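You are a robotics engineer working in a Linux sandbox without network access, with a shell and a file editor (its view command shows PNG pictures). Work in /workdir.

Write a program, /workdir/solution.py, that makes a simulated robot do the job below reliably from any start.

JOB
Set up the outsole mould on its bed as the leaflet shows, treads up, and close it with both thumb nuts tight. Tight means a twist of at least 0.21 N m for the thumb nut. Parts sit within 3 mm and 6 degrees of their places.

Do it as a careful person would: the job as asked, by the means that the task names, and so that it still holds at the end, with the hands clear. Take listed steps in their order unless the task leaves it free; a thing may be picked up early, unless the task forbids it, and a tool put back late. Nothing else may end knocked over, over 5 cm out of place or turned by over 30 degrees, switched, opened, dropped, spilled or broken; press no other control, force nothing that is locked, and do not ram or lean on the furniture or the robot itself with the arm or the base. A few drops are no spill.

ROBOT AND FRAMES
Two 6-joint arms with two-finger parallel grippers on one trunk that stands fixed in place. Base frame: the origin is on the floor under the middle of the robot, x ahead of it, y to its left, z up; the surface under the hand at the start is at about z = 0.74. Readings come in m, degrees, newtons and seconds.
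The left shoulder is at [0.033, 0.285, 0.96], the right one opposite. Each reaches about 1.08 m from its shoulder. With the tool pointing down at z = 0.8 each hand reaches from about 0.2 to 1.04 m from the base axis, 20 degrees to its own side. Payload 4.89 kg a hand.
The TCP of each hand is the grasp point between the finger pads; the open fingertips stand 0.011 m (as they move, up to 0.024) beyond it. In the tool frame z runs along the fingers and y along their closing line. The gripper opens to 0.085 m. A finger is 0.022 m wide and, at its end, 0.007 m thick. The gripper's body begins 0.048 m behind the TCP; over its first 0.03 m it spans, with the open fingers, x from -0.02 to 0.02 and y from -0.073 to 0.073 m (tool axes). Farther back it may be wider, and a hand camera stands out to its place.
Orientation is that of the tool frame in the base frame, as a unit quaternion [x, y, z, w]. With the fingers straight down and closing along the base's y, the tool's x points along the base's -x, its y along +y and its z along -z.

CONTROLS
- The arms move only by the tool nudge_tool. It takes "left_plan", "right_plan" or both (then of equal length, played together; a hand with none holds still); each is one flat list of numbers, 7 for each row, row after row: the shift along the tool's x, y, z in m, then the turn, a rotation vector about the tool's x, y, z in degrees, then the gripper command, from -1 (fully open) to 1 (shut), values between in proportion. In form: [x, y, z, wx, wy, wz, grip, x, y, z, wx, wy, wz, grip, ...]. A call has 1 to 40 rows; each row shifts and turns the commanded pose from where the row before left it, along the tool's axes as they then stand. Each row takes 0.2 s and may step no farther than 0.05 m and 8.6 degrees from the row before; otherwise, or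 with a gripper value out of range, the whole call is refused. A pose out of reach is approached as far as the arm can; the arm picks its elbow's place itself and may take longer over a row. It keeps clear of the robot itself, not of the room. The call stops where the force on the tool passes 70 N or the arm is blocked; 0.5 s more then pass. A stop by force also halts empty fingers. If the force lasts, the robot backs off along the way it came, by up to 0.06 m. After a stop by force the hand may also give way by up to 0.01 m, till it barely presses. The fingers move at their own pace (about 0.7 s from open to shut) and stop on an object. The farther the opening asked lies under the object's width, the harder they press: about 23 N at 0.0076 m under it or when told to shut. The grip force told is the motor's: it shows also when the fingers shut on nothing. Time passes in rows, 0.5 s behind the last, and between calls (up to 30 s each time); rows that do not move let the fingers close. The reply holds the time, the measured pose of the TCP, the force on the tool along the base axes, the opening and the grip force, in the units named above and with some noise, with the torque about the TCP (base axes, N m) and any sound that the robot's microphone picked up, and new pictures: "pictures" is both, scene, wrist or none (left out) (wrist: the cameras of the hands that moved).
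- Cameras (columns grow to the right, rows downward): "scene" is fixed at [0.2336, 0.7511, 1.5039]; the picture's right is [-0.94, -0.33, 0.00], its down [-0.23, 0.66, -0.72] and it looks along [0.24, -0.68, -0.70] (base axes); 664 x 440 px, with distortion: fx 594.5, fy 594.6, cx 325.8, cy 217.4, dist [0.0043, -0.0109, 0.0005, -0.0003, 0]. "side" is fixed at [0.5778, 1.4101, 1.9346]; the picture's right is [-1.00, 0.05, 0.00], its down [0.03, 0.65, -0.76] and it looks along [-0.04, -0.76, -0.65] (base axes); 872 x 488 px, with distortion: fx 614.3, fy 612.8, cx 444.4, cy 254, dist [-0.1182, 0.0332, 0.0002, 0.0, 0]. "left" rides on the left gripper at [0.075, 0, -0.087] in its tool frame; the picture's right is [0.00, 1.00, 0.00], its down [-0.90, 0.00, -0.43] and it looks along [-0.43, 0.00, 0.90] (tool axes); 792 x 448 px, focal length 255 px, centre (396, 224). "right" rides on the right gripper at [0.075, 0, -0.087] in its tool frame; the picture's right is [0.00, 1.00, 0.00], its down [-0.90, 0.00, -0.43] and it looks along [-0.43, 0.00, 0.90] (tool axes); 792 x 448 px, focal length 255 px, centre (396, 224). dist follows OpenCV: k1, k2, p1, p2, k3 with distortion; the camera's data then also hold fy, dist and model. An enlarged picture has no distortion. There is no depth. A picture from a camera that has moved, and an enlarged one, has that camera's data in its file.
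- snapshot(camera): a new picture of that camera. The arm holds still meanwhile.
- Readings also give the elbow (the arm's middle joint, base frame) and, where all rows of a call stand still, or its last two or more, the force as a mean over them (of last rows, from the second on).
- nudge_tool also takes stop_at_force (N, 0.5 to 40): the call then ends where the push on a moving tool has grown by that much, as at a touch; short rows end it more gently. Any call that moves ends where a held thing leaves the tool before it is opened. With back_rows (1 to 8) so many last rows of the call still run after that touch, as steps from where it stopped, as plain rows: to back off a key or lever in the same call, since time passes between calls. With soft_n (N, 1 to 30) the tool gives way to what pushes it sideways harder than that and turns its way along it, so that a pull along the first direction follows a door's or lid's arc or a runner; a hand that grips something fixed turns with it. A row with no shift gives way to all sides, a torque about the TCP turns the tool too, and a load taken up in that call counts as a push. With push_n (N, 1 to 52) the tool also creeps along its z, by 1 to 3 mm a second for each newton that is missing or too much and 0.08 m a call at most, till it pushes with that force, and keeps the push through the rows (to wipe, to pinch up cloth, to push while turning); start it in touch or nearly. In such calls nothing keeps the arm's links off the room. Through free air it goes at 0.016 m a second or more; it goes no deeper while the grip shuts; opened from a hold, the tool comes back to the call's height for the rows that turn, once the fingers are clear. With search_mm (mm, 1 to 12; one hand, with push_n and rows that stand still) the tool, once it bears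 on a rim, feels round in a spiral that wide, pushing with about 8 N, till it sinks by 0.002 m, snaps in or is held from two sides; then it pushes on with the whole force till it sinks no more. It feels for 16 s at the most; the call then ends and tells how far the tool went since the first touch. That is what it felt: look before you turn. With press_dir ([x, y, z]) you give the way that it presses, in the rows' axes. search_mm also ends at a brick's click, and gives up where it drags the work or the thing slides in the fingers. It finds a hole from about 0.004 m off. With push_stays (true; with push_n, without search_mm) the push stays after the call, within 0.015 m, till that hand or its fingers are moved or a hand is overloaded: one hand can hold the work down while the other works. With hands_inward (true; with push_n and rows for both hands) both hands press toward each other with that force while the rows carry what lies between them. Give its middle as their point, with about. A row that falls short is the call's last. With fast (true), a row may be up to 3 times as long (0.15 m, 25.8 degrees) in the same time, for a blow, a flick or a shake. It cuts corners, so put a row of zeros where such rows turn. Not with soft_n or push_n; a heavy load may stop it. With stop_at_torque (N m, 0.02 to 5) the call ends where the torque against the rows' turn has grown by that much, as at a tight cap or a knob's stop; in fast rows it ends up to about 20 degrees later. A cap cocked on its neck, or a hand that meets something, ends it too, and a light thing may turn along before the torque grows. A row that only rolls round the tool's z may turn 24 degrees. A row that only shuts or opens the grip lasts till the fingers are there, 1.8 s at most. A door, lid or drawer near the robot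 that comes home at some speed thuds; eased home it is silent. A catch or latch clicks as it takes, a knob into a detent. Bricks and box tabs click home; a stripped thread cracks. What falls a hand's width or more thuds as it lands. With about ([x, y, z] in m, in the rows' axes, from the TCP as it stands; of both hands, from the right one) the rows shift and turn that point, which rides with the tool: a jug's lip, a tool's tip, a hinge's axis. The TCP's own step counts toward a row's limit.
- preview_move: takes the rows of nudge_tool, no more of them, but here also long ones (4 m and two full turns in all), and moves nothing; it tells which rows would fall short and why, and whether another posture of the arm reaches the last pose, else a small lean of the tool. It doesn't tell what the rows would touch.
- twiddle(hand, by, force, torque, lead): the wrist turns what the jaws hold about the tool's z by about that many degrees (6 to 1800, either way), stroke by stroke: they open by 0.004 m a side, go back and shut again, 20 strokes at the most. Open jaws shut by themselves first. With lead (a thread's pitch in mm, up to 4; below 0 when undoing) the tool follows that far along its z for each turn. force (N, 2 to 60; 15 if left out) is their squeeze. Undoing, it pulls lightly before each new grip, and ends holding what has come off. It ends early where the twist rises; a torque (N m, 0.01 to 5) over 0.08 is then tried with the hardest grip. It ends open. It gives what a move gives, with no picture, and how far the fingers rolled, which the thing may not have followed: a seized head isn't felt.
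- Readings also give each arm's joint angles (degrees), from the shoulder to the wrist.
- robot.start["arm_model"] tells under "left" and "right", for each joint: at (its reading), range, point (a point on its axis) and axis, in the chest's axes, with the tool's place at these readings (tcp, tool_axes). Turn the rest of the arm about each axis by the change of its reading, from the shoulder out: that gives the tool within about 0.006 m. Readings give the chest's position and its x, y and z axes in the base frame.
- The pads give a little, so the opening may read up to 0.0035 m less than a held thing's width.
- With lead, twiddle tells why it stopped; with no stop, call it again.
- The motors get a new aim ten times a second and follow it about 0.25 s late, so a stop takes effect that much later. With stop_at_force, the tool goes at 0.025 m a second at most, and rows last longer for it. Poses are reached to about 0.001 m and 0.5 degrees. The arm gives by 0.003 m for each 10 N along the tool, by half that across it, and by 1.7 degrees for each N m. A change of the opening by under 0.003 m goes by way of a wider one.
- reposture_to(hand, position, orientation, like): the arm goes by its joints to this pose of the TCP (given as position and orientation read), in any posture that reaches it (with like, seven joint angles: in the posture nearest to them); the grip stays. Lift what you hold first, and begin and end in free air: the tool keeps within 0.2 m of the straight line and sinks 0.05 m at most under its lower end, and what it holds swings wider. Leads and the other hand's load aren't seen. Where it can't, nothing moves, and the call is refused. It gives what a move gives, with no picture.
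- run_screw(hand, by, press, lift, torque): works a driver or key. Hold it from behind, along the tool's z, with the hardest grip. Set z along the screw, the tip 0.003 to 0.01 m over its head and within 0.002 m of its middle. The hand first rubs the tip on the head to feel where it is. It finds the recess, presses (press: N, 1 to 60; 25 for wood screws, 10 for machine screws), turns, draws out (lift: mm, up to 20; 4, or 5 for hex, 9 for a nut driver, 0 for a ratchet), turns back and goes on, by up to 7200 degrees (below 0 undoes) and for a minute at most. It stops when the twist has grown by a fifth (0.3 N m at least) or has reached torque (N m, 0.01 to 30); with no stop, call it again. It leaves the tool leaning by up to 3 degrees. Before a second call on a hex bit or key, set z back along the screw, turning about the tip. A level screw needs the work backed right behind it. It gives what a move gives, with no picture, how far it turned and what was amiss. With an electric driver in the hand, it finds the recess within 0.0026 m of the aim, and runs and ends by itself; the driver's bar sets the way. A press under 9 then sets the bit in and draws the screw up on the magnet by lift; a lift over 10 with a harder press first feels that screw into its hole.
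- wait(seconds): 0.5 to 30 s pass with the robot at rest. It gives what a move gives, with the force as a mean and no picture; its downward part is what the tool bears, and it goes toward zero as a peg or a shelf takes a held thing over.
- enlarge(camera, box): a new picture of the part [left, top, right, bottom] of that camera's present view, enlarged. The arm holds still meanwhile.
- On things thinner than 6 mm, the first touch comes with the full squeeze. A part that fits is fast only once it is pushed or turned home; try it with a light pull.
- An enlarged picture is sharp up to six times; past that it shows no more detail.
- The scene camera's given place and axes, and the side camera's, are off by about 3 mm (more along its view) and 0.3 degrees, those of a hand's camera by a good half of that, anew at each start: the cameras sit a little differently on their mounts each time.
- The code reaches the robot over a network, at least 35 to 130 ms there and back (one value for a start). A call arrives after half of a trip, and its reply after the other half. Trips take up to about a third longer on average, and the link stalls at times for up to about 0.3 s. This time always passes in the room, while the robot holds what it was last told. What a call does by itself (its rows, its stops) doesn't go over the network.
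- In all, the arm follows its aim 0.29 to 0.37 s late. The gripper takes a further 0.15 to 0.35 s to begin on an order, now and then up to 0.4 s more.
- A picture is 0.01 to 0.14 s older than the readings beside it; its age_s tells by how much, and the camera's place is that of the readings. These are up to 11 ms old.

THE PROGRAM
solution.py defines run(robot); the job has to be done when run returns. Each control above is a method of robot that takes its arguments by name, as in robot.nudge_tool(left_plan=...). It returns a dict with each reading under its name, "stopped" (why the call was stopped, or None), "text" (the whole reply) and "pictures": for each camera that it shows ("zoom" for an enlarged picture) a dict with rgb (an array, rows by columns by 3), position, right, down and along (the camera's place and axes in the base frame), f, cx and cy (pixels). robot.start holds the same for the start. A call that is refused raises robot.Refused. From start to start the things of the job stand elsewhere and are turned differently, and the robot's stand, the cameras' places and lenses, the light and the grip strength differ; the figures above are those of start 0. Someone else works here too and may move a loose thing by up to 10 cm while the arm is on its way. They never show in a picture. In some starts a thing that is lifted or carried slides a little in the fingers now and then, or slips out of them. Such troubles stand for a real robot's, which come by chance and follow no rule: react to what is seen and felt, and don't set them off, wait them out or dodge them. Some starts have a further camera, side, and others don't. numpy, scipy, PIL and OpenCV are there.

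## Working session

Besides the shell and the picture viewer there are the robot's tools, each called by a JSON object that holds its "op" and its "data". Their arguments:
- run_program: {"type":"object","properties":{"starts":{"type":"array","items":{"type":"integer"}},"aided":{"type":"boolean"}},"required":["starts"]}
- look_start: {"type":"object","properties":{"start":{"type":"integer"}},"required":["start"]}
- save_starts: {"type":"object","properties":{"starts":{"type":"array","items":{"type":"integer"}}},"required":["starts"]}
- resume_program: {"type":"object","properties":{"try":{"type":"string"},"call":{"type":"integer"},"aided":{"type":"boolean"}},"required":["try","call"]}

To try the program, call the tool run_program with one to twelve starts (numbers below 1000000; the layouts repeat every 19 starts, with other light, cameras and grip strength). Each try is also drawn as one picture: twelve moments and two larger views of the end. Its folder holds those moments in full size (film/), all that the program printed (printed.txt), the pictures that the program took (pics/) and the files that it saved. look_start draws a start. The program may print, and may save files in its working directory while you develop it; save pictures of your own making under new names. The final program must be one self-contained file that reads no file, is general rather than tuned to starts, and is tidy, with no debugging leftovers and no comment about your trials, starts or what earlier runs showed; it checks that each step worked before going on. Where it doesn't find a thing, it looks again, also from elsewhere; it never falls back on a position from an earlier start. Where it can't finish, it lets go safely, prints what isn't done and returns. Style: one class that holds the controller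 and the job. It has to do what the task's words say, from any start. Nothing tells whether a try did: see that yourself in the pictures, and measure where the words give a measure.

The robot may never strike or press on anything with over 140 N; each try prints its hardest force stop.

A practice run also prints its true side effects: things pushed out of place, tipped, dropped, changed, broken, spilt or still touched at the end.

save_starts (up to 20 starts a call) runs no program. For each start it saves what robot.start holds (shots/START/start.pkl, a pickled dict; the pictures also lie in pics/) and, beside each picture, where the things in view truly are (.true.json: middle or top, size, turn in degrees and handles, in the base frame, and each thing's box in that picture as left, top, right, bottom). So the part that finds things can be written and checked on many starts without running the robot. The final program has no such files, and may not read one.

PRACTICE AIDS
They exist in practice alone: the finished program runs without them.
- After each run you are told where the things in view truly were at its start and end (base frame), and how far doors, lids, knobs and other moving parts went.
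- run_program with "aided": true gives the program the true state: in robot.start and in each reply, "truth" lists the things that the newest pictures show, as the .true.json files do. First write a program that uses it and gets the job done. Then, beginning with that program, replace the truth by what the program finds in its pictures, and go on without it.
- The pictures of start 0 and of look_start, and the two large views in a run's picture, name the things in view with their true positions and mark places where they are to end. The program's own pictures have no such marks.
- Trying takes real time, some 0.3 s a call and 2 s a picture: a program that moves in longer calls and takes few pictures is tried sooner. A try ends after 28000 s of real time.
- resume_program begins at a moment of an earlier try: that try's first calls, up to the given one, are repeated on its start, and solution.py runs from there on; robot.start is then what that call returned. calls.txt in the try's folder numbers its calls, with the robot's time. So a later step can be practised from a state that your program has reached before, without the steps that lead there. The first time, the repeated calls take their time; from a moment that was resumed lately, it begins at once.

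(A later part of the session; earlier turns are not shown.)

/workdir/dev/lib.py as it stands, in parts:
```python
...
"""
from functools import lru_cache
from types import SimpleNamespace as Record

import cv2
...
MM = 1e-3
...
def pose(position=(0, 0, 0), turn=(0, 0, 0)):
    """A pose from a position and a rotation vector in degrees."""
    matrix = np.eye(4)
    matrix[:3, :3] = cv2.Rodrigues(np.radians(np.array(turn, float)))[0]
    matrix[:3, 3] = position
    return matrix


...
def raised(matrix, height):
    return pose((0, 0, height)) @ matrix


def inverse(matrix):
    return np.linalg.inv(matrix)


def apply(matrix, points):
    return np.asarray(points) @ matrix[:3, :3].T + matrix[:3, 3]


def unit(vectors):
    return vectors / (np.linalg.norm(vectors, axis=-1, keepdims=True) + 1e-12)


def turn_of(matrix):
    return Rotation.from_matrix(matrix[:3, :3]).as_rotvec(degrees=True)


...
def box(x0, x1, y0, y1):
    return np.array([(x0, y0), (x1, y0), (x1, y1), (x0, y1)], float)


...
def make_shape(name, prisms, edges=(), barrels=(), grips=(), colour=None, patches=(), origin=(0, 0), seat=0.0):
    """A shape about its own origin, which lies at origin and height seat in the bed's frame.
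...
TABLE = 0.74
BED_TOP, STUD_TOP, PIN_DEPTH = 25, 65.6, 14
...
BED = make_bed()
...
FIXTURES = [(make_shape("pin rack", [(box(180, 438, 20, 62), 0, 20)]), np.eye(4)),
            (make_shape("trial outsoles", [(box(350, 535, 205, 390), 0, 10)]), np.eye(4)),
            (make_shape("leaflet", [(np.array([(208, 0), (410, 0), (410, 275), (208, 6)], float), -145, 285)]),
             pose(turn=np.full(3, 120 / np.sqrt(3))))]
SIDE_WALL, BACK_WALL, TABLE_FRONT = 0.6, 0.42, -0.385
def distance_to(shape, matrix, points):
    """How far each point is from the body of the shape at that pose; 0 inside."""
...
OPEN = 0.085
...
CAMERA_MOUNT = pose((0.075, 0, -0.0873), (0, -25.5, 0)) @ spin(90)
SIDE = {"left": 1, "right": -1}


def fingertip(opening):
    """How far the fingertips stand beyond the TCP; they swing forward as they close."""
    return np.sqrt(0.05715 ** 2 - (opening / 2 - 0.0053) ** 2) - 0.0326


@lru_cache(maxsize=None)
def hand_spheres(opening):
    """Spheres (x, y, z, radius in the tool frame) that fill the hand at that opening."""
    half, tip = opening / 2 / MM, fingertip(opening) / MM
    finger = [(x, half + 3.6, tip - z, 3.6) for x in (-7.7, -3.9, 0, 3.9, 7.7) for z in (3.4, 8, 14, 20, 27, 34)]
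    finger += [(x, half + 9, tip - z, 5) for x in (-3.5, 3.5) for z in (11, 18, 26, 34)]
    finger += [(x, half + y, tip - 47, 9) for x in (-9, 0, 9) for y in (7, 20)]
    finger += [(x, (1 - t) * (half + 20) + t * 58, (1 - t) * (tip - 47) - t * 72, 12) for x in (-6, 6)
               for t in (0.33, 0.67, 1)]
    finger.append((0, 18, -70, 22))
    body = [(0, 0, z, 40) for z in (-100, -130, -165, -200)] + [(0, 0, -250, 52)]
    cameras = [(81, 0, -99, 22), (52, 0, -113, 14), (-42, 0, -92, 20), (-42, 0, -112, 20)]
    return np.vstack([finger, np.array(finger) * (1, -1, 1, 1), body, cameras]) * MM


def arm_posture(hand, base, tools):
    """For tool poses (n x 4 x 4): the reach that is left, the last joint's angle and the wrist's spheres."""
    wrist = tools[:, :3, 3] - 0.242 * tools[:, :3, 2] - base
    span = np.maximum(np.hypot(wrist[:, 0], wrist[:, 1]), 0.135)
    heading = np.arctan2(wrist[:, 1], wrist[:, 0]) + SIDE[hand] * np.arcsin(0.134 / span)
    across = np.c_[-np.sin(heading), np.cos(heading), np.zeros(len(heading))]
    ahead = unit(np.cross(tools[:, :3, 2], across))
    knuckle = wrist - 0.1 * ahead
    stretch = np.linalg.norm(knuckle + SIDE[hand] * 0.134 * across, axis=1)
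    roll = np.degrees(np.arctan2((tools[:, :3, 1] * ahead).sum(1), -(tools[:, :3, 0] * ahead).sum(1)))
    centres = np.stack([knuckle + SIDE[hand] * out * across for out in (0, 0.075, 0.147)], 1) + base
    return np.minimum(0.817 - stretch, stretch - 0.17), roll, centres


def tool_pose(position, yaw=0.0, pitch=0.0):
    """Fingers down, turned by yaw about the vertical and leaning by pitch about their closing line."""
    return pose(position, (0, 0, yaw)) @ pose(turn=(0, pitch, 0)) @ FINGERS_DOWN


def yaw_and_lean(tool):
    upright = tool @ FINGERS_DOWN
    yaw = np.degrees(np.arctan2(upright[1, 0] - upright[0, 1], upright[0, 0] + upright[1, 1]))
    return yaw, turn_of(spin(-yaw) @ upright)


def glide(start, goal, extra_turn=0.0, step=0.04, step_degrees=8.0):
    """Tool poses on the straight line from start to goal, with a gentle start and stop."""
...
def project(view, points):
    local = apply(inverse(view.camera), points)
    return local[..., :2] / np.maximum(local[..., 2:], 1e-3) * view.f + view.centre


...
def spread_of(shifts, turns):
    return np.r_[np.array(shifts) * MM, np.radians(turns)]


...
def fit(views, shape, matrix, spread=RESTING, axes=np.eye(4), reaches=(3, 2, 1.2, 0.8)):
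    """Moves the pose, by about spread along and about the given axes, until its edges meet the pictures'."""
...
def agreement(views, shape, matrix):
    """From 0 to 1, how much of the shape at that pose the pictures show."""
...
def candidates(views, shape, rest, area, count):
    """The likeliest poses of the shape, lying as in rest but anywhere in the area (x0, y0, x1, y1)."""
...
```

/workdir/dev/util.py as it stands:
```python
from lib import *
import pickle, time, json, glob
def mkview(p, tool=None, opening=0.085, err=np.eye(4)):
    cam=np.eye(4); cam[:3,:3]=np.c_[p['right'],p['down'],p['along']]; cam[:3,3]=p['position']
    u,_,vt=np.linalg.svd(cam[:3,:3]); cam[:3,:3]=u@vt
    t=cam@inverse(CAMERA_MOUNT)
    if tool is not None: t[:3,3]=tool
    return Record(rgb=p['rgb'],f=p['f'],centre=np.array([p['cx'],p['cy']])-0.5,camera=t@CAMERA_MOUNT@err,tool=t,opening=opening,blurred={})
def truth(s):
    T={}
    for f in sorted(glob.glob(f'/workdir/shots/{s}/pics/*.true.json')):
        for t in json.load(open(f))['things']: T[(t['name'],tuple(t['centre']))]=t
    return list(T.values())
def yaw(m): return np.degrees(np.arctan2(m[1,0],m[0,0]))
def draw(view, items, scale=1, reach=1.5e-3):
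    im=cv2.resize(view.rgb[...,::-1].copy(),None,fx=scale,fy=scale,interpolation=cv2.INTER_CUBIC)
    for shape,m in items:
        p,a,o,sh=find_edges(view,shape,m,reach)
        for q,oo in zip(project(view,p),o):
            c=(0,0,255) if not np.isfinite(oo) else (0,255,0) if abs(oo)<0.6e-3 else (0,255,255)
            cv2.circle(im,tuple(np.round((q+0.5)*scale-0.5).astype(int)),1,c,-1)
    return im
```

View /tmp/a.png

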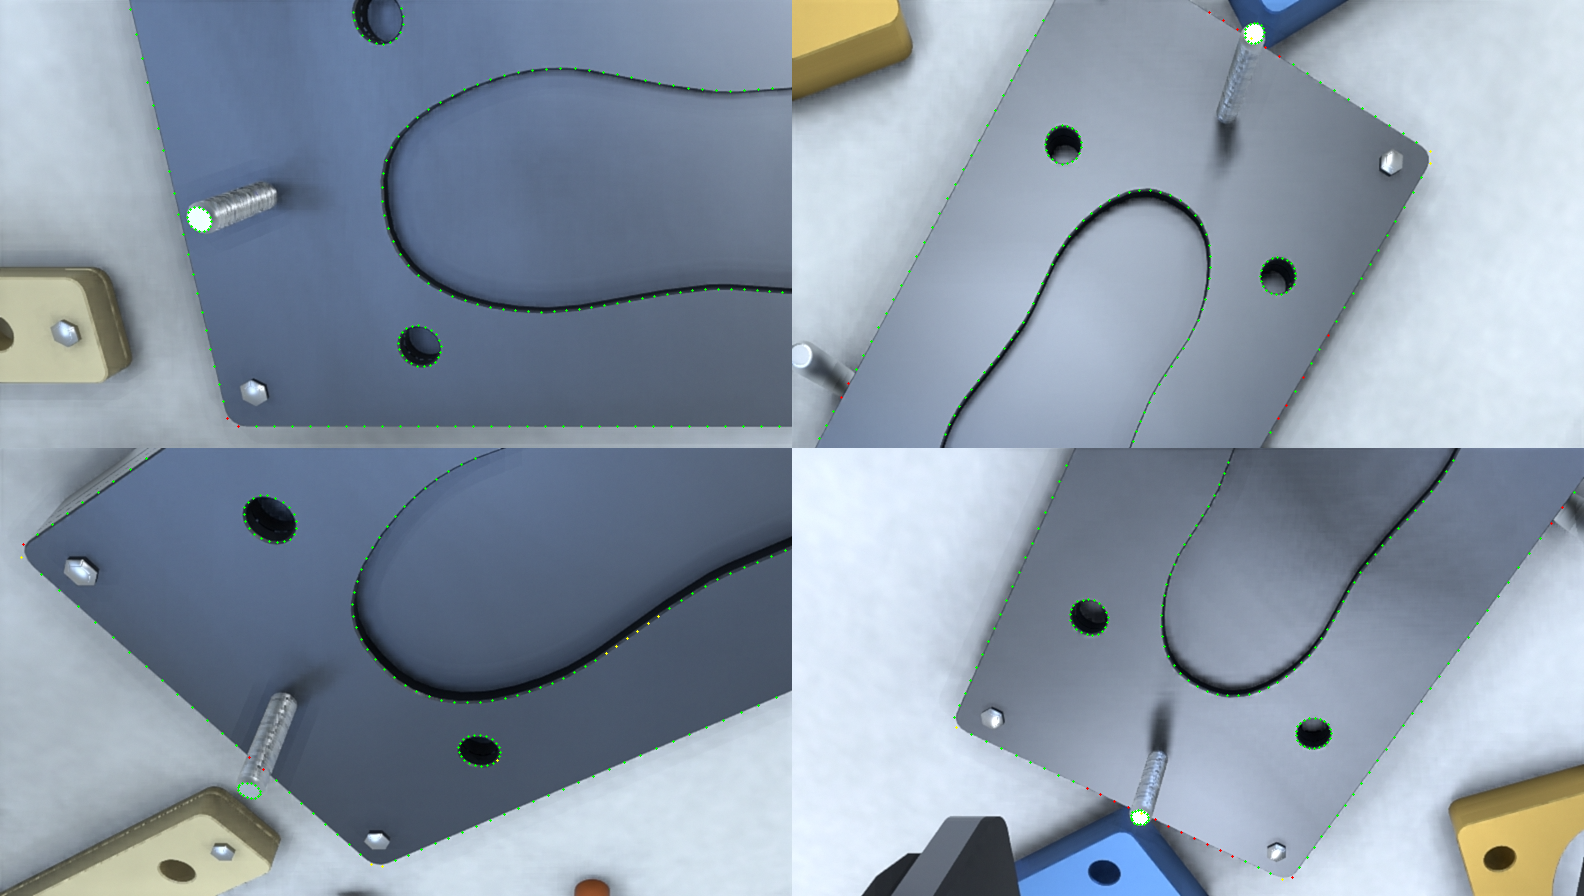

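```bash
cd /workdir && cat > src/e_setter.py <<'E'
class MouldSetter:
    """The controller and the job. One hand works at a time while the other waits at the side."""

    def __init__(self, robot):
        self.robot, self.reading = robot, robot.start
        self.hand, self.opening = "right", OPEN
        self.mounts = dict.fromkeys(SIDE, CAMERA_MOUNT)
        self.bed = pose((0.57, 0, TABLE), (0, 0, -90))
        self.parts = []
        self.held, self.hold = None, None

    # ------------------------------------------------------------ moving

    @property
    def tool(self):
        matrix = pose(self.reading[f"{self.hand}_position"])
        matrix[:3, :3] = Rotation.from_quat(self.reading[f"{self.hand}_orientation"]).as_matrix()
        return matrix

    def play(self, path, **options):
        """Runs the tool through the poses; tells whether it got to the end without a stop."""
        steps = [inverse(a) @ b for a, b in zip([self.tool] + path, path)]
        rows = [[*step[:3, 3], *turn_of(step), 1 - 2 * self.opening / OPEN] for step in steps]
        for first in range(0, len(rows), 40):
            plan = {f"{self.hand}_plan": np.ravel(rows[first:first + 40]).tolist()}
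            self.reading = self.robot.nudge_tool(**plan, **options)
            if self.reading["stopped"]:
                return False
        return True

    def obstacles(self, hand, without=None):
        parts = [(part.shape, part.pose) for part in self.parts if part is not without and part is not self.held]
        fixtures = [(shape, self.bed @ matrix) for shape, matrix in FIXTURES]
        return parts + fixtures + [(BED, self.bed), (WAITING_HAND, pose(WAITING_PLACE * (1, -SIDE[hand], 1)))]

    def room(self, hand, tools, spheres, obstacles):
        """For each tool pose: the gap from the spheres to the nearest thing, how much reach or distance from
        the walls is left, and the last joint's angle."""
        centres = np.einsum("nij,sj->nsi", tools[:, :3, :3], spheres[:, :3]) + tools[:, None, :3, 3]
        reach, roll, wrist = arm_posture(hand, tools)
        centres, radii = np.concatenate([centres, wrist], 1), np.r_[spheres[:, 3], np.full(3, WRIST_RADIUS)]
        local = apply(inverse(self.bed), centres)
        walls = (np.minimum(SIDE_WALL - local[..., 0], BACK_WALL - local[..., 1]) - radii).min(1)
        gaps = np.full(centres.shape[:2], 0.03)
        for shape, matrix in obstacles:
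            low, high = (bound(apply(matrix, shape.hull), axis=0) for bound in (np.min, np.max))
            margin = radii[:, None] + 0.03
            near = ((centres > low - margin) & (centres < high + margin)).all(2)
            if near.any():
                distance = distance_to(shape, matrix, centres[near]) - np.broadcast_to(radii, near.shape)[near]
                gaps[near] = np.minimum(gaps[near], distance)
        return gaps.min(1), np.minimum(reach, walls), roll

    def moving_spheres(self):
        """The spheres of the working hand and of what it holds."""
        spheres = hand_spheres(self.opening if self.held is None else self.reading[f"{self.hand}_width"])
        if self.held is None:
            return spheres
        hull = apply(self.hold, self.held.shape.hull)
        return np.vstack([spheres, np.c_[hull, np.full(len(hull), MM)]])

    def inward(self, tool):
        """The tool pose drawn in from the walls and the leaflet."""
        local = inverse(self.bed) @ tool
        local[:2, 3] = np.minimum(local[:2, 3], (0.3, -0.02))
        return self.bed @ local

    def route(self, goal):
        """A free way to the goal that keeps the last joint in its range, or None."""
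        start, spheres, obstacles = self.tool, self.moving_spheres(), self.obstacles(self.hand)
        gaps, spare, _ = self.room(self.hand, np.array([start, goal]), spheres, obstacles)
        least_gap, least_spare = min(0.012, gaps.min() - MM), min(0.0, spare[0] - MM)
        top = max(start[2, 3], goal[2, 3])
        leave, arrive = raised(start, top - start[2, 3]), raised(goal, top - goal[2, 3])
        middle = tool_pose(self.inward(pose((leave[:3, 3] + arrive[:3, 3]) / 2))[:3, 3], yaw_and_lean(start)[0])
        ways = [(start, goal), (start, leave, arrive, goal), (start, leave, middle, arrive, goal),
                (start, leave, self.inward(leave), self.inward(arrive), arrive, goal)]
        for way, extra_turn in product(ways, (0, 360, -360)):
            legs = enumerate(zip(way, way[1:]), 1)
            path = [at for leg, ends in legs for at in glide(*ends, extra_turn * (leg == (len(way) + 1) // 2))]
            gaps, spare, roll = self.room(self.hand, np.array([start] + path + [goal]), spheres, obstacles)
            if gaps.min() >= least_gap and spare.min() >= least_spare and np.abs(np.diff(roll)).max() < 90 \
                    and np.abs(roll[1:]).max() < max(ROLL_RANGE + 2, abs(roll[0])):
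                return path
        return None

    def travel(self, goal):
        """Goes to the goal through free air and comes to rest there."""
        path = self.route(goal)
        if path is None:
            raise RuntimeError("there is no free way for the hand")
        if not self.play(path + [goal] * 2):
            raise RuntimeError(f"the move was {self.reading['stopped']}")

    def use(self, hand):
        """Makes this the working hand; the other one goes to wait at its side."""
        if hand != self.hand:
            self.withdraw()
            self.hand = hand

    def withdraw(self):
        self.opening = OPEN
        self.travel(tool_pose(WAITING_PLACE * (1, SIDE[self.hand], 1)))

    # ------------------------------------------------------------ looking

    def view(self, points=None, margin=0.008):
        """A picture from the working hand, enlarged so that it just shows the points."""
        lens = self.robot.start["pictures"][self.hand]
        size = np.array(lens["rgb"].shape[1::-1])
        low, high = np.zeros(2), size
        if points is not None:
            wide = Record(camera=self.tool @ self.mounts[self.hand], f=lens["f"], centre=(lens["cx"], lens["cy"]))
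            pixels = project(wide, points)
            border = margin * wide.f / np.linalg.norm(points - wide.camera[:3, 3], axis=1).min()
            low, high = np.clip(pixels.min(0) - border, 0, size), np.clip(pixels.max(0) + border, 0, size)
        extent = np.floor(size * max(1 / 6, *((high - low) / size)))
        corner = np.clip(np.round((low + high - extent) / 2), 0, size - extent)
        frame = [int(value) for value in (*corner, *(corner + extent))]
        picture = self.robot.enlarge(camera=self.hand, box=frame)["pictures"]["zoom"]
        tool = self.tool
        axes = np.c_[picture["right"], picture["down"], picture["along"]]
        tool[:3, :3] = Rotation.from_matrix(axes @ CAMERA_MOUNT[:3, :3].T).as_matrix()
        return Record(rgb=picture["rgb"], f=picture["f"], centre=np.array([picture["cx"], picture["cy"]]) - 0.5,
                      hand=self.hand, tool=tool, camera=tool @ self.mounts[self.hand],
                      opening=self.reading[f"{self.hand}_width"], blurred={})

    def can_hover(self, hand, tools):
        gaps, spare, roll = self.room(hand, np.array(tools), hand_spheres(OPEN), self.obstacles(hand))
        return (gaps > 0.012) & (spare > 0.01) & (np.abs(roll) < ROLL_RANGE)

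    def find_bed(self):
        for x, y in ((0.62, 0.03), (0.75, 0.03), (0.5, 0.03), (0.62, -0.12), (0.62, 0.2)):
            self.travel(tool_pose((x, y, 1.08)))
            views = [self.view()]
            guesses = [fit(views, BED, guess, spread_of((20, 20, 5), (0.01, 0.01, 30)), reaches=(6, 4, 3, 2, 1.2))
                       for guess in candidates(views, BED, pose((0, 0, TABLE)), (0.35, -0.35, 1.0, 0.35), 3)]
            scores = [agreement(views, BED, guess) for guess in guesses]
            if scores and max(scores) > 0.35:
                self.bed = guesses[np.argmax(scores)]
                return
        raise RuntimeError("the bed was not found")

    def calibrate(self):
        """Measures the bed and both hand cameras together, from views that differ in turn, lean and distance."""
        views = []
        for hand in SIDE:
            self.use(hand)
            for yaw, pitch, distance, aside in CALIBRATION_VIEWS:
                tool = viewpoint(apply(self.bed, (0, 0, BED_TOP * MM)), SIDE[hand] * yaw, pitch, distance, aside)
                if self.can_hover(hand, [tool])[0]:
                    self.travel(tool)
                    views.append(self.view(apply(self.bed, BED.points)))
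        self.bed, self.mounts = calibrate(views, self.bed)
        if agreement(views, BED, self.bed) < 0.5:
            raise RuntimeError("the bed could not be measured")

    def survey(self):
        views = []
        for hand in (self.hand, *(set(SIDE) - {self.hand})):
            self.use(hand)
            for x, y in SURVEY_SPOTS:
                spot = apply(self.bed, (-SIDE[hand] * x, y, 0))
                tools = [viewpoint(spot, 0, 0, 0.33), viewpoint(spot, 0, -15, 0.35), viewpoint(spot, 0, -30, 0.38)]
                free = self.can_hover(hand, tools)
                if free.any():
                    self.travel(tools[np.argmax(free)])
                    views.append(self.view(spot + np.array([(-0.12, 0, 0), (0.12, 0, 0)])))
        return views


def run(robot):
    job = MouldSetter(robot)
    job.use("left")
    job.find_bed()
    job.calibrate()
    job.survey()
    job.withdraw()
E
python3 - <<'E'
s=open('/workdir/src/a_geometry.py').read()
s=s.replace("from functools import lru_cache\n","from functools import lru_cache\nfrom itertools import product\n")
open('/workdir/src/a_geometry.py','w').write(s)
s=open('/workdir/src/c_robot.py').read()
s=s.replace('''SIDE = {"left": 1, "right": -1}
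''','''SIDE = {"left": 1, "right": -1}
ARM_BASE = np.array([0.06, 0.42, 0.96])
WRIST_RADIUS, ROLL_RANGE = 0.06, 168
WAITING_PLACE = np.array([0.33, 0.39, 1.0])
WAITING_HAND = make_shape("waiting hand", [(box(-110, 110, -85, 85), -20, 450)])

# Views of the bed as (yaw, pitch, distance, shift aside), and spots to survey as (aside, ahead) of the bed.
CALIBRATION_VIEWS = [(0, 0, 0.31, 0), (0, -25, 0.21, 0.05), (-50, 10, 0.24, -0.12), (-100, 0, 0.19, 0.03),
                     (-20, 0, 0.2, 0.14), (55, -15, 0.3, -0.08), (110, 0, 0.22, 0.06)]
SURVEY_SPOTS = [(0.12, 0.2), (0.12, 0.0), (0.12, -0.2), (0.36, -0.2), (0.36, 0.0), (0.36, 0.2)]
''')
s=s.replace("def arm_posture(hand, base, tools):","def arm_posture(hand, tools):")
s=s.replace("    wrist = tools[:, :3, 3] - 0.242","    base = ARM_BASE * (1, SIDE[hand], 1)\n    wrist = tools[:, :3, 3] - 0.242")
s=s.replace("for y in (7, 20)]","for y in (7, 22)]").replace("(1 - t) * (half + 20) + t * 58","(1 - t) * (half + 22) + t * 61")
s=s.replace('''def yaw_and_lean(''','''def viewpoint(point, yaw, pitch, distance, aside=0.0):
    """The tool pose whose camera has the point that far off, and clear of the fingers in its picture."""
    within = CAMERA_MOUNT[:3, 3] + distance * unit(np.array([-0.18, 0, 1])) + (0, aside, 0)
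    return tool_pose(point, yaw, pitch) @ pose(-within)


def yaw_and_lean(''')
open('/workdir/src/c_robot.py','w').write(s)
E
cat > dev/tail.py <<'E'


# ---- development logging
import pickle as _pk, time as _time, traceback as _tb
np.set_printoptions(precision=2, suppress=True, linewidth=200)
_LOG = []
_JOB = []
def _fmt(a):
    if isinstance(a, np.ndarray) and a.shape == (4, 4):
        return '<%s %s>' % (np.round(a[:3, 3] * 1e3, 1), np.round(turn_of(a), 1) if a[2, 2] > 0 else np.round(np.r_[yaw_and_lean(a)[0], yaw_and_lean(a)[1][:2]], 1))
    if isinstance(a, Record) and hasattr(a, 'shape'):
        return a.shape.name + (_fmt(a.pose) if hasattr(a, 'pose') else '')
    if isinstance(a, Record) and hasattr(a, 'solids'):
        return a.name
    if isinstance(a, Record) and hasattr(a, 'rgb'):
        return 'view%d' % a.number
    if isinstance(a, Record):
        return '{' + ' '.join(k + '=' + _fmt(v) for k, v in vars(a).items()) + '}'
    if isinstance(a, (list, tuple)):
        return '[' + ', '.join(_fmt(x) for x in a[:4]) + (' ...%d' % len(a) if len(a) > 4 else '') + ']'
    if isinstance(a, float):
        return '%.4f' % a
    if isinstance(a, np.ndarray) and a.size > 8:
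        return 'array'
    return str(a)
_depth = [0]
class _Spy:
    def __init__(s, robot):
        s.robot, s.start, s.Refused, s.n = robot, robot.start, robot.Refused, 0
    def __getattr__(s, name):
        def call(**kw):
            s.n += 1
            r = getattr(s.robot, name)(**kw)
            j = _JOB[0]; h = j.hand
            if name != 'enlarge':
                extra = {k: v for k, v in kw.items() if not k.endswith('_plan')}
                rows = len(kw.get(h + '_plan', [])) // 7
                t = pose(r[h + '_position']); t[:3, :3] = Rotation.from_quat(r[h + '_orientation']).as_matrix()
                print('  ' * _depth[0] + '#%d t=%.1f %s %s %d %s -> %s w=%.1f g=%.0f F=%s T=%s %s' % (s.n, r['time_s'], name[:5], h[0], rows, extra or '', _fmt(t), r[h + '_width'] * 1e3, r[h + '_gripper_force'], r.get(h + '_mean force', r[h + '_contact_force']), r[h + '_torque'], (r['stopped'] or '')[:160]))
                other = {k: v for k, v in r.items() if not k.startswith(('left_', 'right_', 'chest')) and k not in ('time_s', 'stopped', 'text', 'pictures', 'truth')}
                if other or name == 'twiddle' or 'search_mm' in kw:
                    print('  ' * _depth[0] + '   ', other, [l for l in r['text'].split('\n') if not l.startswith(('left_', 'right_', 'chest', 'time_s'))])
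            if r.get('truth'):
                _TRUTH[:] = [r['truth']]
            return r
        return call
_TRUTH = []
def _wrap(name):
    f = getattr(MouldSetter, name)
    def g(self, *a, **k):
        print('  ' * _depth[0] + name, *[_fmt(x) for x in a], *['%s=%s' % (n, _fmt(v)) for n, v in k.items()])
        _depth[0] += 1
        t = _time.process_time()
        try:
            r = f(self, *a, **k)
        finally:
            _depth[0] -= 1
        if r is not None or _time.process_time() - t > 2:
            print('  ' * _depth[0] + '=', name, _fmt(r), '(%.1fs)' % (_time.process_time() - t) if _time.process_time() - t > 2 else '')
        return r
    setattr(MouldSetter, name, g)
_QUIET = set('play obstacles room moving_spheres inward route view can_hover tool travel use withdraw settle set_opening feel hover_over rate table_height'.split())
for _n, _f in list(vars(MouldSetter).items()):
    if callable(_f) and not _n.startswith('_') and _n not in _QUIET:
        _wrap(_n)
_view = MouldSetter.view
def _v(self, *a, **k):
    _TRUTH[:] = []
    v = _view(self, *a, **k)
    v.number = len(_LOG)
    import inspect
    _LOG.append(dict(jpg=cv2.imencode('.png', v.rgb)[1], f=v.f, centre=v.centre, hand=v.hand, tool=v.tool, camera=v.camera, opening=v.opening,
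                     call=self.robot.n, by=[fr.function for fr in inspect.stack()[1:12] if fr.function != 'g'], bed=self.bed, truth=list(_TRUTH),
                     parts=[(p.shape.name, p.pose) for p in self.parts], held=(self.held.shape.name, self.hold) if self.held else None))
    print('  ' * _depth[0] + '#%d view%d' % (self.robot.n, v.number))
    return v
MouldSetter.view = _v
_init = MouldSetter.__init__
def _i(self, robot):
    _JOB[:] = [self]
    _init(self, robot)
MouldSetter.__init__ = _i
_run = run
def run(robot):
    try:
        _run(_Spy(robot))
    except Exception:
        print(_tb.format_exc())
    j = _JOB[0]
    print('bed', _fmt(j.bed), {h: _fmt(inverse(CAMERA_MOUNT) @ m) for h, m in j.mounts.items()})
    _pk.dump(dict(views=_LOG, bed=j.bed, mounts=j.mounts, parts=[(p.shape.name, p.pose) for p in j.parts]), open('log.pkl', 'wb'))
E
cat > dev/mk.sh <<'E'
#!/bin/bash
cd /workdir && cat src/[a-z]_*.py > dev/lib.py && cat dev/lib.py dev/tail.py > solution.py
[ -n "$1" ] && cat $1 >> solution.py
[ "$1" = final ] && cp dev/lib.py solution.py
python3 -c "import ast;ast.parse(open('/workdir/solution.py').read())"
E
dev/mk.sh; cat > dev/t4.py <<'E'
from util import *
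class R:
    Refused=Exception
    start=pickle.load(open('/workdir/shots/0/start.pkl','rb'))
for bx,by in((0.57,0),(0.77,0),(0.67,-0.1),(0.57,-0.05)):
    j=MouldSetter(R); j.bed=pose((bx,by,0.74),(0,0,-90))
    for hand in SIDE:
        print(bx,by,hand,j.can_hover(hand,[viewpoint(apply(j.bed,(0,0,0.025)),SIDE[hand]*y,p,d,a) for y,p,d,a in CALIBRATION_VIEWS])*1,
          [ (j.can_hover(hand,[viewpoint(apply(j.bed,(-SIDE[hand]*x,y,0)),0,p,d) for p,d in((0,.33),(-15,.35),(-30,.38))])*1).tolist() for x,y in SURVEY_SPOTS])
print(viewpoint((0,0,0),0,-30,0.38))
E
cd dev; python3 t4.py
```

```text
0.57 0 left [1 1 1 1 1 1 1] [[1, 1, 1], [1, 1, 1], [1, 1, 1], [1, 1, 1], [1, 1, 1], [1, 1, 1]]
0.57 0 right [1 1 1 1 1 1 1] [[1, 1, 1], [1, 1, 1], [1, 1, 1], [1, 1, 1], [1, 1, 1], [1, 1, 1]]
0.77 0 left [1 1 0 1 1 1 1] [[0, 1, 1], [1, 1, 1], [1, 1, 1], [1, 1, 1], [1, 1, 1], [0, 1, 1]]
0.77 0 right [1 1 0 1 1 0 1] [[0, 1, 1], [1, 1, 1], [1, 1, 1], [1, 1, 1], [1, 1, 1], [0, 1, 1]]
0.67 -0.1 left [1 1 0 1 1 1 1] [[0, 1, 1], [1, 1, 1], [1, 1, 1], [1, 1, 1], [1, 1, 1], [1, 1, 1]]
0.67 -0.1 right [1 1 1 1 1 1 1] [[1, 1, 1], [1, 1, 1], [1, 1, 1], [1, 1, 1], [1, 1, 1], [1, 1, 1]]
0.57 -0.05 left [1 1 1 1 1 1 1] [[1, 1, 1], [1, 1, 1], [1, 1, 1], [1, 1, 1], [1, 1, 1], [1, 1, 1]]
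0.57 -0.05 right [1 1 1 1 1 1 1] [[1, 1, 1], [1, 1, 1], [1, 1, 1], [1, 1, 1], [1, 1, 1], [1, 1, 1]]
[[-0.8660254   0.          0.5        -0.13669215]
 [ 0.          1.          0.          0.        ]
 [-0.5         0.         -0.8660254   0.25212146]
 [ 0.          0.          0.          1.        ]]
```

{"op": "run_program", "data": {"starts": [1,5,10,17]}}

```text
start 1: the program ran to its end; ended at 95 s after 54 calls; force stops 0; side effects: none; picture: runs/007_start1/film.png
truly, at the start (base frame, m): heel tread insert middle [0.561, -0.146, 0.748], turned 91.0 degrees; arch tread insert middle [0.635, -0.332, 0.748], turned 97.0 degrees; toe tread insert middle [0.897, -0.336, 0.748], turned 15.0 degrees; size button middle [0.879, -0.425, 0.75], turned 88.0 degrees; guide pin middle [0.688, -0.037, 0.763], turned -156.0 degrees; guide pin middle [0.612, -0.195, 0.763], turned -13.0 degrees; guide pin middle [0.829, -0.178, 0.763], turned 25.0 degrees; guide pin middle [0.905, -0.211, 0.763], turned -166.0 degrees; side ring middle [0.548, 0.105, 0.75], turned 45.0 degrees; side ring middle [0.782, 0.345, 0.75], turned -99.0 degrees; mould lid middle [0.994, 0.315, 0.757], turned 136.0 degrees; sprue bush middle [0.721, -0.489, 0.749], turned 122.0 degrees; thumb nut middle [0.692, -0.436, 0.748], turned -146.0 degrees; thumb nut middle [0.913, -0.119, 0.748], turned 95.0 degrees
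truly, at the end (base frame, m): heel tread insert middle [0.561, -0.146, 0.748], turned 91.0 degrees; arch tread insert middle [0.635, -0.332, 0.748], turned 97.0 degrees; toe tread insert middle [0.897, -0.336, 0.748], turned 15.0 degrees; size button middle [0.879, -0.425, 0.75], turned 88.0 degrees; guide pin middle [0.688, -0.037, 0.763], turned -156.0 degrees; guide pin middle [0.612, -0.195, 0.763], turned -13.0 degrees; guide pin middle [0.829, -0.178, 0.763], turned 25.0 degrees; guide pin middle [0.905, -0.211, 0.763], turned -166.0 degrees; side ring middle [0.548, 0.105, 0.75], turned 45.0 degrees; side ring middle [0.782, 0.345, 0.75], turned -99.0 degrees; mould lid middle [0.994, 0.315, 0.757], turned 136.0 degrees; sprue bush middle [0.721, -0.489, 0.749], turned 122.0 degrees; thumb nut middle [0.692, -0.436, 0.748], turned -146.0 degrees; thumb nut middle [0.913, -0.119, 0.748], turned 95.0 degrees
l's z of": [180.0, -170.0]} ["right joints allow a turn about the tool's z of: [180.0, -170.0]"]
  #40 view18
  #41 t=73.1 nudge r 19  -> <[ 331.2 -390.3  998.3] [ 0.2 -0.  -0.1]> w=85.2 g=0 F=[-0.22, 0.06, -0.18] T=[-0.01, 0.02, -0.01] 
      {"right joints allow a turn about the tool's z of": [190.0, -150.0]} ["right joints allow a turn about the tool's z of: [190.0, -150.0]"]
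  #42 t=78.0 nudge l 21  -> <[914.5 120.8 991.6] [ -0.    0.2 -14.9]> w=85.3 g=0 F=[0.23, -0.29, 0.18] T=[-0.01, 0.0, -0.02] 
      {"left joints allow a turn about the tool's z of": [180.0, -160.0]} ["left joints allow a turn about the tool's z of: [180.0, -160.0]"]
  #43 view19
  #44 t=80.3 nudge l 8  -> <[786.8 119.1 976.5] [0.1 0.  0.1]> w=85.3 g=0 F=[0.11, 0.02, -0.07] T=[-0.02, 0.01, -0.03] 
      {"left joints allow a turn about the tool's z of": [180.0, -160.0]} ["left joints allow a turn about the tool's z of: [180.0, -160.0]"]
  #45 view20
  #46 t=83.0 nudge l 10  -> <[584.2 121.2 978. ] [ 0.1 -0.1 -0.1]> w=85.3 g=0 F=[-0.24, -0.15, -0.01] T=[0.02, -0.01, 0.03] 
      {"left joints allow a turn about the tool's z of": [190.0, -150.0]} ["left joints allow a turn about the tool's z of: [190.0, -150.0]"]
  #47 view21
  #48 t=85.8 nudge l 10  -> <[588.4 357.8 974.1] [-0.3 -0.2 -0.1]> w=85.3 g=0 F=[0.16, 0.06, 0.18] T=[0.01, -0.01, 0.02] 
      {"left joints allow a turn about the tool's z of": [160.0, -180.0]} ["left joints allow a turn about the tool's z of: [160.0, -180.0]"]
  #49 view22
  #50 t=88.3 nudge l 9  -> <[785.5 359.5 977.8] [ 0.1 -0.2  0. ]> w=85.3 g=0 F=[-0.02, 0.07, -0.13] T=[-0.05, -0.02, 0.02] 
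      {"left joints allow a turn about the tool's z of": [170.0, -180.0]} ["left joints allow a turn about the tool's z of: [170.0, -180.0]"]
  #51 view23
  #52 t=90.6 nudge l 8  -> <[916.7 360.9 989.9] [  0.1   0.3 -14.6]> w=85.3 g=0 F=[0.38, 0.14, 0.05] T=[0.0, 0.0, 0.01] 
      {"left joints allow a turn about the tool's z of": [170.0, -180.0]} ["left joints allow a turn about the tool's z of: [170.0, -180.0]"]
  #53 view24
= survey [view13, view14, view15, view16 ...12] 
#54 t=95.2 nudge l 19  -> <[328.1 392.2 995.5] [-0.2  0.1 -0.3]> w=85.3 g=0 F=[-0.3, 0.05, -0.43] T=[0.04, -0.02, -0.01] 
    {"left joints allow a turn about the tool's z of": [150.0, -200.0]} ["left joints allow a turn about the tool's z of: [150.0, -200.0]"]
bed <[769.6  -0.2 739.3] [ -0.    0.  -89.9]> {'left': '<[1.  1.5 3. ] [ 0.1 -0.1  0.1]>', 'right': '<[-0.7 -0.7  3.4] [-0.2 -0.2 -0.2]>'}

start 5: the program ran to its end; ended at 102 s after 58 calls; force stops 0; side effects: none; picture: runs/007_start5/film.png
truly, at the start (base frame, m): heel tread insert middle [0.467, -0.078, 0.748], turned 160.0 degrees; arch tread insert middle [0.483, -0.511, 0.748], turned 21.0 degrees; toe tread insert middle [0.37, -0.19, 0.748], turned -58.0 degrees; size button middle [0.722, -0.384, 0.75], turned -170.0 degrees; guide pin middle [0.639, -0.322, 0.763], turned 19.0 degrees; guide pin middle [0.69, -0.208, 0.763], turned 89.0 degrees; guide pin middle [0.785, -0.396, 0.763], turned 4.0 degrees; guide pin middle [0.785, -0.267, 0.763], turned -74.0 degrees; side ring middle [0.385, 0.293, 0.75], turned -66.0 degrees; side ring middle [0.607, 0.233, 0.75], turned 92.0 degrees; mould lid middle [0.834, 0.263, 0.757], turned 46.0 degrees; sprue bush middle [0.726, -0.343, 0.749],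 turned 98.0 degrees; thumb nut middle [0.512, -0.181, 0.748], turned -107.0 degrees; thumb nut middle [0.547, -0.331, 0.748], turned -65.0 degrees
truly, at the end (base frame, m): heel tread insert middle [0.467, -0.078, 0.748], turned 160.0 degrees; arch tread insert middle [0.483, -0.511, 0.748], turned 21.0 degrees; toe tread insert middle [0.37, -0.19, 0.748], turned -58.0 degrees; size button middle [0.722, -0.384, 0.75], turned -170.0 degrees; guide pin middle [0.639, -0.322, 0.763], turned 19.0 degrees; guide pin middle [0.69, -0.208, 0.763], turned 89.0 degrees; guide pin middle [0.785, -0.396, 0.763], turned 4.0 degrees; guide pin middle [0.785, -0.267, 0.763], turned -74.0 degrees; side ring middle [0.385, 0.293, 0.75], turned -66.0 degrees; side ring middle [0.607, 0.233, 0.75], turned 92.0 degrees; mould lid middle [0.834, 0.263, 0.757], turned 46.0 degrees; sprue bush middle [0.726, -0.343, 0.749], turned 98.0 degrees; thumb nut middle [0.512, -0.181, 0.748], turned -107.0 degrees; thumb nut middle [0.547, -0.331, 0.748], turned -65.0 degrees; heel pod middle [0.545, 0.53, 0.747], turned -90.0 degrees; heel pod middle [0.55, 0.59, 0.747], turned -90.0 degrees
t the tool's z of": [180.0, -160.0]} ["right joints allow a turn about the tool's z of: [180.0, -160.0]"]
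  #44 view20
  #45 t=78.8 nudge r 17  -> <[ 329.4 -390.9  998.2] [ 0.1 -0.  -0.3]> w=85.3 g=0 F=[-0.47, 0.35, -0.04] T=[0.01, 0.05, -0.01] 
      {"right joints allow a turn about the tool's z of": [190.0, -150.0]} ["right joints allow a turn about the tool's z of: [190.0, -150.0]"]
  #46 t=83.5 nudge l 20  -> <[834.4  70.4 975.1] [0.1 0.  0.1]> w=85.2 g=0 F=[0.38, -0.24, 0.2] T=[-0.01, 0.0, 0.01] 
      {"left joints allow a turn about the tool's z of": [190.0, -160.0]} ["left joints allow a turn about the tool's z of: [190.0, -160.0]"]
  #47 view21
  #48 t=86.2 nudge l 9  -> <[642.2  72.6 978.2] [0.1 0.  0.1]> w=85.2 g=0 F=[-0.72, 0.06, -0.02] T=[-0.02, -0.03, -0.02] 
      {"left joints allow a turn about the tool's z of": [190.0, -150.0]} ["left joints allow a turn about the tool's z of: [190.0, -150.0]"]
  #49 view22
  #50 t=89.0 nudge l 10  -> <[436.1  71.6 975. ] [-0.3  0.3 -0.2]> w=85.2 g=0 F=[-0.58, -0.1, -0.09] T=[-0.01, 0.01, 0.03] 
      {"left joints allow a turn about the tool's z of": [200.0, -140.0]} ["left joints allow a turn about the tool's z of: [200.0, -140.0]"]
  #51 view23
  #52 t=91.8 nudge l 10  -> <[433.1 306.5 975.6] [ 0.1 -0.1 -0.1]> w=85.2 g=0 F=[-0.16, 0.36, 0.43] T=[0.01, 0.02, 0.02] 
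      {"left joints allow a turn about the tool's z of": [170.0, -170.0]} ["left joints allow a turn about the tool's z of: [170.0, -170.0]"]
  #53 view24
  #54 t=94.7 nudge l 10  -> <[637.1 312.8 974.9] [ 0.  -0.1 -0.1]> w=85.2 g=0 F=[0.08, -0.1, -0.02] T=[-0.02, 0.01, 0.0] 
      {"left joints allow a turn about the tool's z of": [170.0, -170.0]} ["left joints allow a turn about the tool's z of: [170.0, -170.0]"]
  #55 view25
  #56 t=97.3 nudge l 9  -> <[835.  309.1 975.3] [0.1 0.  0.2]> w=85.2 g=0 F=[0.08, -0.14, -0.13] T=[-0.02, -0.01, -0.01] 
      {"left joints allow a turn about the tool's z of": [170.0, -170.0]} ["left joints allow a turn about the tool's z of: [170.0, -170.0]"]
  #57 view26
= survey [view15, view16, view17, view18 ...12] 
#58 t=101.6 nudge l 17  -> <[333.3 391.2 998.4] [ 0.1 -0.  -0.1]> w=85.2 g=0 F=[-0.3, 0.09, 0.29] T=[-0.04, -0.01, 0.01] 
    {"left joints allow a turn about the tool's z of": [150.0, -190.0]} ["left joints allow a turn about the tool's z of: [150.0, -190.0]"]
bed <[620.1 -49.7 739.2] [ -0.  -0. -90.]> {'left': '<[ 0.6  0.6 -0.5] [-0.2 -0.1  0.1]>', 'right': '<[-1.  -0.2 -1.8] [ 0.  -0.   0.2]>'}

start 10: the program ran to its end; ended at 100 s after 58 calls; force stops 0; side effects: none; picture: runs/007_start10/film.png
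truly, at the start (base frame, m): heel tread insert middle [0.749, 0.077, 0.748], turned 148.0 degrees; arch tread insert middle [0.399, -0.068, 0.748], turned -48.0 degrees; toe tread insert middle [0.72, -0.455, 0.748], turned 151.0 degrees; size button middle [0.543, -0.408, 0.75], turned -128.0 degrees; guide pin middle [0.643, 0.166, 0.763], turned -172.0 degrees; guide pin middle [0.496, -0.378, 0.763], turned 29.0 degrees; guide pin middle [0.482, -0.172, 0.763], turned 138.0 degrees; guide pin middle [0.742, -0.235, 0.763], turned 79.0 degrees; side ring middle [0.364, 0.19, 0.75], turned 130.0 degrees; side ring middle [0.558, 0.256, 0.75], turned -84.0 degrees; mould lid middle [0.792, 0.278, 0.757], turned -172.0 degrees; sprue bush middle [0.526, -0.303, 0.749], turned -174.0 degrees; thumb nut middle [0.53, -0.128, 0.748], turned 13.0 degrees; thumb nut middle [0.76, -0.282, 0.748], turned 62.0 degrees
truly, at the end (base frame, m): heel tread insert middle [0.749, 0.077, 0.748], turned 148.0 degrees; arch tread insert middle [0.399, -0.068, 0.748], turned -48.0 degrees; toe tread insert middle [0.72, -0.455, 0.748], turned 151.0 degrees; size button middle [0.543, -0.408, 0.75], turned -128.0 degrees; guide pin middle [0.643, 0.166, 0.763], turned -172.0 degrees; guide pin middle [0.496, -0.378, 0.763], turned 29.0 degrees; guide pin middle [0.482, -0.172, 0.763], turned 138.0 degrees; guide pin middle [0.742, -0.235, 0.763], turned 79.0 degrees; side ring middle [0.364, 0.19, 0.75], turned 130.0 degrees; side ring middle [0.558, 0.256, 0.75], turned -84.0 degrees; mould lid middle [0.792, 0.278, 0.757], turned -172.0 degrees; sprue bush middle [0.526, -0.303, 0.749], turned -174.0 degrees; thumb nut middle [0.53, -0.128, 0.748], turned 13.0 degrees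; thumb nut middle [0.76, -0.282, 0.748], turned 62.0 degrees; heel pod middle [0.545, 0.58, 0.747], turned -90.0 degrees; heel pod middle [0.55, 0.64, 0.747], turned -90.0 degrees
about the tool's z of": [180.0, -170.0]} ["right joints allow a turn about the tool's z of: [180.0, -170.0]"]
  #44 view20
  #45 t=77.8 nudge r 17  -> <[ 331.  -390.6  999.4] [ 0.  -0.1 -0.2]> w=85.1 g=0 F=[-0.67, 0.03, 0.0] T=[-0.01, 0.0, 0.02] 
      {"right joints allow a turn about the tool's z of": [190.0, -150.0]} ["right joints allow a turn about the tool's z of: [190.0, -150.0]"]
  #46 t=82.3 nudge l 19  -> <[834.8 118.4 974.5] [-0.   0.1  0.2]> w=85.0 g=0 F=[-0.21, -0.04, -0.07] T=[-0.03, 0.01, 0.03] 
      {"left joints allow a turn about the tool's z of": [180.0, -160.0]} ["left joints allow a turn about the tool's z of: [180.0, -160.0]"]
  #47 view21
  #48 t=84.9 nudge l 9  -> <[636.2 120.6 975.9] [ 0.   0.  -0.1]> w=85.0 g=0 F=[-0.4, 0.01, -0.15] T=[0.0, 0.03, 0.02] 
      {"left joints allow a turn about the tool's z of": [190.0, -160.0]} ["left joints allow a turn about the tool's z of: [190.0, -160.0]"]
  #49 view22
  #50 t=87.5 nudge l 9  -> <[437.6 120.5 976.9] [ 0.   0.  -0.1]> w=85.0 g=0 F=[-0.24, 0.0, 0.02] T=[-0.05, 0.0, 0.01] 
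      {"left joints allow a turn about the tool's z of": [190.0, -150.0]} ["left joints allow a turn about the tool's z of: [190.0, -150.0]"]
  #51 view23
  #52 t=90.2 nudge l 10  -> <[436.3 359.7 977.1] [ 0.   0.  -0.1]> w=85.0 g=0 F=[0.34, 0.6, -0.11] T=[-0.01, 0.01, -0.02] 
      {"left joints allow a turn about the tool's z of": [160.0, -180.0]} ["left joints allow a turn about the tool's z of: [160.0, -180.0]"]
  #53 view24
  #54 t=92.8 nudge l 9  -> <[636.7 358.7 974.9] [-0.   0.1  0.2]> w=85.0 g=0 F=[0.24, -0.08, -0.01] T=[0.02, 0.01, -0.03] 
      {"left joints allow a turn about the tool's z of": [160.0, -180.0]} ["left joints allow a turn about the tool's z of: [160.0, -180.0]"]
  #55 view25
  #56 t=95.4 nudge l 9  -> <[836.2 359.4 977.3] [ 0.  -0.1  0.1]> w=85.0 g=0 F=[0.19, 0.19, -0.01] T=[-0.01, 0.0, 0.0] 
      {"left joints allow a turn about the tool's z of": [170.0, -180.0]} ["left joints allow a turn about the tool's z of: [170.0, -180.0]"]
  #57 view26
= survey [view15, view16, view17, view18 ...12] 
#58 t=99.6 nudge l 17  -> <[330.5 391.2 998.6] [-0.   0.1 -0. ]> w=85.0 g=0 F=[-0.41, -0.4, -0.25] T=[0.0, 0.02, 0.01] 
    {"left joints allow a turn about the tool's z of": [150.0, -190.0]} ["left joints allow a turn about the tool's z of: [150.0, -190.0]"]
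bed <[620.   -0.3 739.1] [ -0.  -0. -90.]> {'left': '<[-0.1  0.8  2.2] [ 0.1  0.1 -0.1]>', 'right': '<[ 1.5  1.6 -1.7] [-0.   0.3 -0.2]>'}

start 17: the program ran to its end; ended at 100 s after 58 calls; force stops 0; side effects: none; picture: runs/007_start17/film.png
truly, at the start (base frame, m): heel tread insert middle [0.483, -0.239, 0.748], turned 16.0 degrees; arch tread insert middle [0.331, -0.272, 0.748], turned 5.0 degrees; toe tread insert middle [0.426, -0.427, 0.748], turned -52.0 degrees; size button middle [0.569, -0.359, 0.75], turned -64.0 degrees; guide pin middle [0.47, -0.072, 0.746], turned 107.0 degrees; guide pin middle [0.392, -0.025, 0.763], turned 58.0 degrees; guide pin middle [0.668, -0.225, 0.763], turned -140.0 degrees; guide pin middle [0.702, -0.544, 0.763], turned -20.0 degrees; side ring middle [0.383, 0.309, 0.75], turned 110.0 degrees; side ring middle [0.524, 0.228, 0.75], turned -94.0 degrees; mould lid middle [0.799, 0.271, 0.757], turned -128.0 degrees; sprue bush middle [0.696, -0.088, 0.749], turned -43.0 degrees; thumb nut middle [0.398, -0.12, 0.748], turned 163.0 degrees; thumb nut middle [0.655, -0.381, 0.748], turned -157.0 degrees; trial outsole middle [0.865, -0.439, 0.744], turned -4.0 degrees; trial outsole middle [0.865, -0.539, 0.744], turned 5.0 degrees
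truly, at the end (base frame, m): heel tread insert middle [0.483, -0.239, 0.748], turned 16.0 degrees; arch tread insert middle [0.331, -0.272, 0.748], turned 5.0 degrees; toe tread insert middle [0.426, -0.427, 0.748], turned -52.0 degrees; size button middle [0.569, -0.359, 0.75], turned -64.0 degrees; guide pin middle [0.47, -0.072, 0.746], turned 107.0 degrees; guide pin middle [0.392, -0.025, 0.763], turned 58.0 degrees; guide pin middle [0.668, -0.225, 0.763], turned -140.0 degrees; guide pin middle [0.702, -0.544, 0.763], turned -20.0 degrees; side ring middle [0.383, 0.309, 0.75], turned 110.0 degrees; side ring middle [0.524, 0.228, 0.75], turned -94.0 degrees; mould lid middle [0.799, 0.271, 0.757], turned -128.0 degrees; sprue bush middle [0.696, -0.088, 0.749], turned -43.0 degrees; thumb nut middle [0.398, -0.12, 0.748], turned 163.0 degrees; thumb nut middle [0.655, -0.381, 0.748], turned -157.0 degrees; heel pod middle [0.495, 0.53, 0.747], turned -90.0 degrees; heel pod middle [0.5, 0.59, 0.747], turned -90.0 degrees
the tool's z of": [180.0, -160.0]} ["right joints allow a turn about the tool's z of: [180.0, -160.0]"]
  #44 view20
  #45 t=77.8 nudge r 16  -> <[ 330.2 -391.5 1000.5] [ 0.3 -0.1  0.2]> w=85.3 g=0 F=[-0.5, 0.12, 0.07] T=[-0.02, 0.03, -0.03] 
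      {"right joints allow a turn about the tool's z of": [190.0, -150.0]} ["right joints allow a turn about the tool's z of: [190.0, -150.0]"]
  #46 t=82.1 nudge l 18  -> <[789.8  70.  977.4] [0.1 0.2 0.2]> w=85.2 g=0 F=[0.25, -0.18, 0.04] T=[0.0, 0.0, 0.01] 
      {"left joints allow a turn about the tool's z of": [190.0, -150.0]} ["left joints allow a turn about the tool's z of: [190.0, -150.0]"]
  #47 view21
  #48 t=84.9 nudge l 10  -> <[585.2  70.7 973. ] [ 0.1  0.1 -0.2]> w=85.2 g=0 F=[-0.11, 0.14, -0.07] T=[-0.01, 0.01, 0.0] 
      {"left joints allow a turn about the tool's z of": [190.0, -150.0]} ["left joints allow a turn about the tool's z of: [190.0, -150.0]"]
  #49 view22
  #50 t=87.6 nudge l 9  -> <[385.4  71.6 976.1] [ 0.1 -0.1  0. ]> w=85.2 g=0 F=[-0.33, -0.19, 0.02] T=[0.04, -0.01, -0.02] 
      {"left joints allow a turn about the tool's z of": [200.0, -140.0]} ["left joints allow a turn about the tool's z of: [200.0, -140.0]"]
  #51 view23
  #52 t=90.4 nudge l 10  -> <[389.3 309.5 977.4] [-0.5 -0.1  0.1]> w=85.2 g=0 F=[-0.14, 0.55, 0.01] T=[-0.01, 0.01, -0.01] 
      {"left joints allow a turn about the tool's z of": [170.0, -180.0]} ["left joints allow a turn about the tool's z of: [170.0, -180.0]"]
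  #53 view24
  #54 t=93.0 nudge l 9  -> <[586.4 311.5 976.5] [0.1 0.  0.1]> w=85.2 g=0 F=[0.52, 0.04, -0.09] T=[-0.01, 0.05, -0.01] 
      {"left joints allow a turn about the tool's z of": [170.0, -170.0]} ["left joints allow a turn about the tool's z of: [170.0, -170.0]"]
  #55 view25
  #56 t=95.8 nudge l 10  -> <[787.  310.1 977.5] [ 0.1  0.1 -0.1]> w=85.2 g=0 F=[0.43, -0.21, 0.22] T=[-0.01, -0.01, 0.01] 
      {"left joints allow a turn about the tool's z of": [170.0, -170.0]} ["left joints allow a turn about the tool's z of: [170.0, -170.0]"]
  #57 view26
= survey [view15, view16, view17, view18 ...12] 
#58 t=99.9 nudge l 16  -> <[328.2 390.5 998.9] [ 0.1  0.1 -0.1]> w=85.2 g=0 F=[-0.47, 0.06, -0.1] T=[-0.01, 0.02, 0.0] 
    {"left joints allow a turn about the tool's z of": [150.0, -190.0]} ["left joints allow a turn about the tool's z of: [150.0, -190.0]"]
bed <[569.9 -49.8 738.8] [ -0.    0.  -90.1]> {'left': '<[-0.7  0.9 -0.1] [-0.1 -0.3  0.1]>', 'right': '<[ 1.5 -0.4  1.6] [-0.  -0.2  0. ]>'}
```

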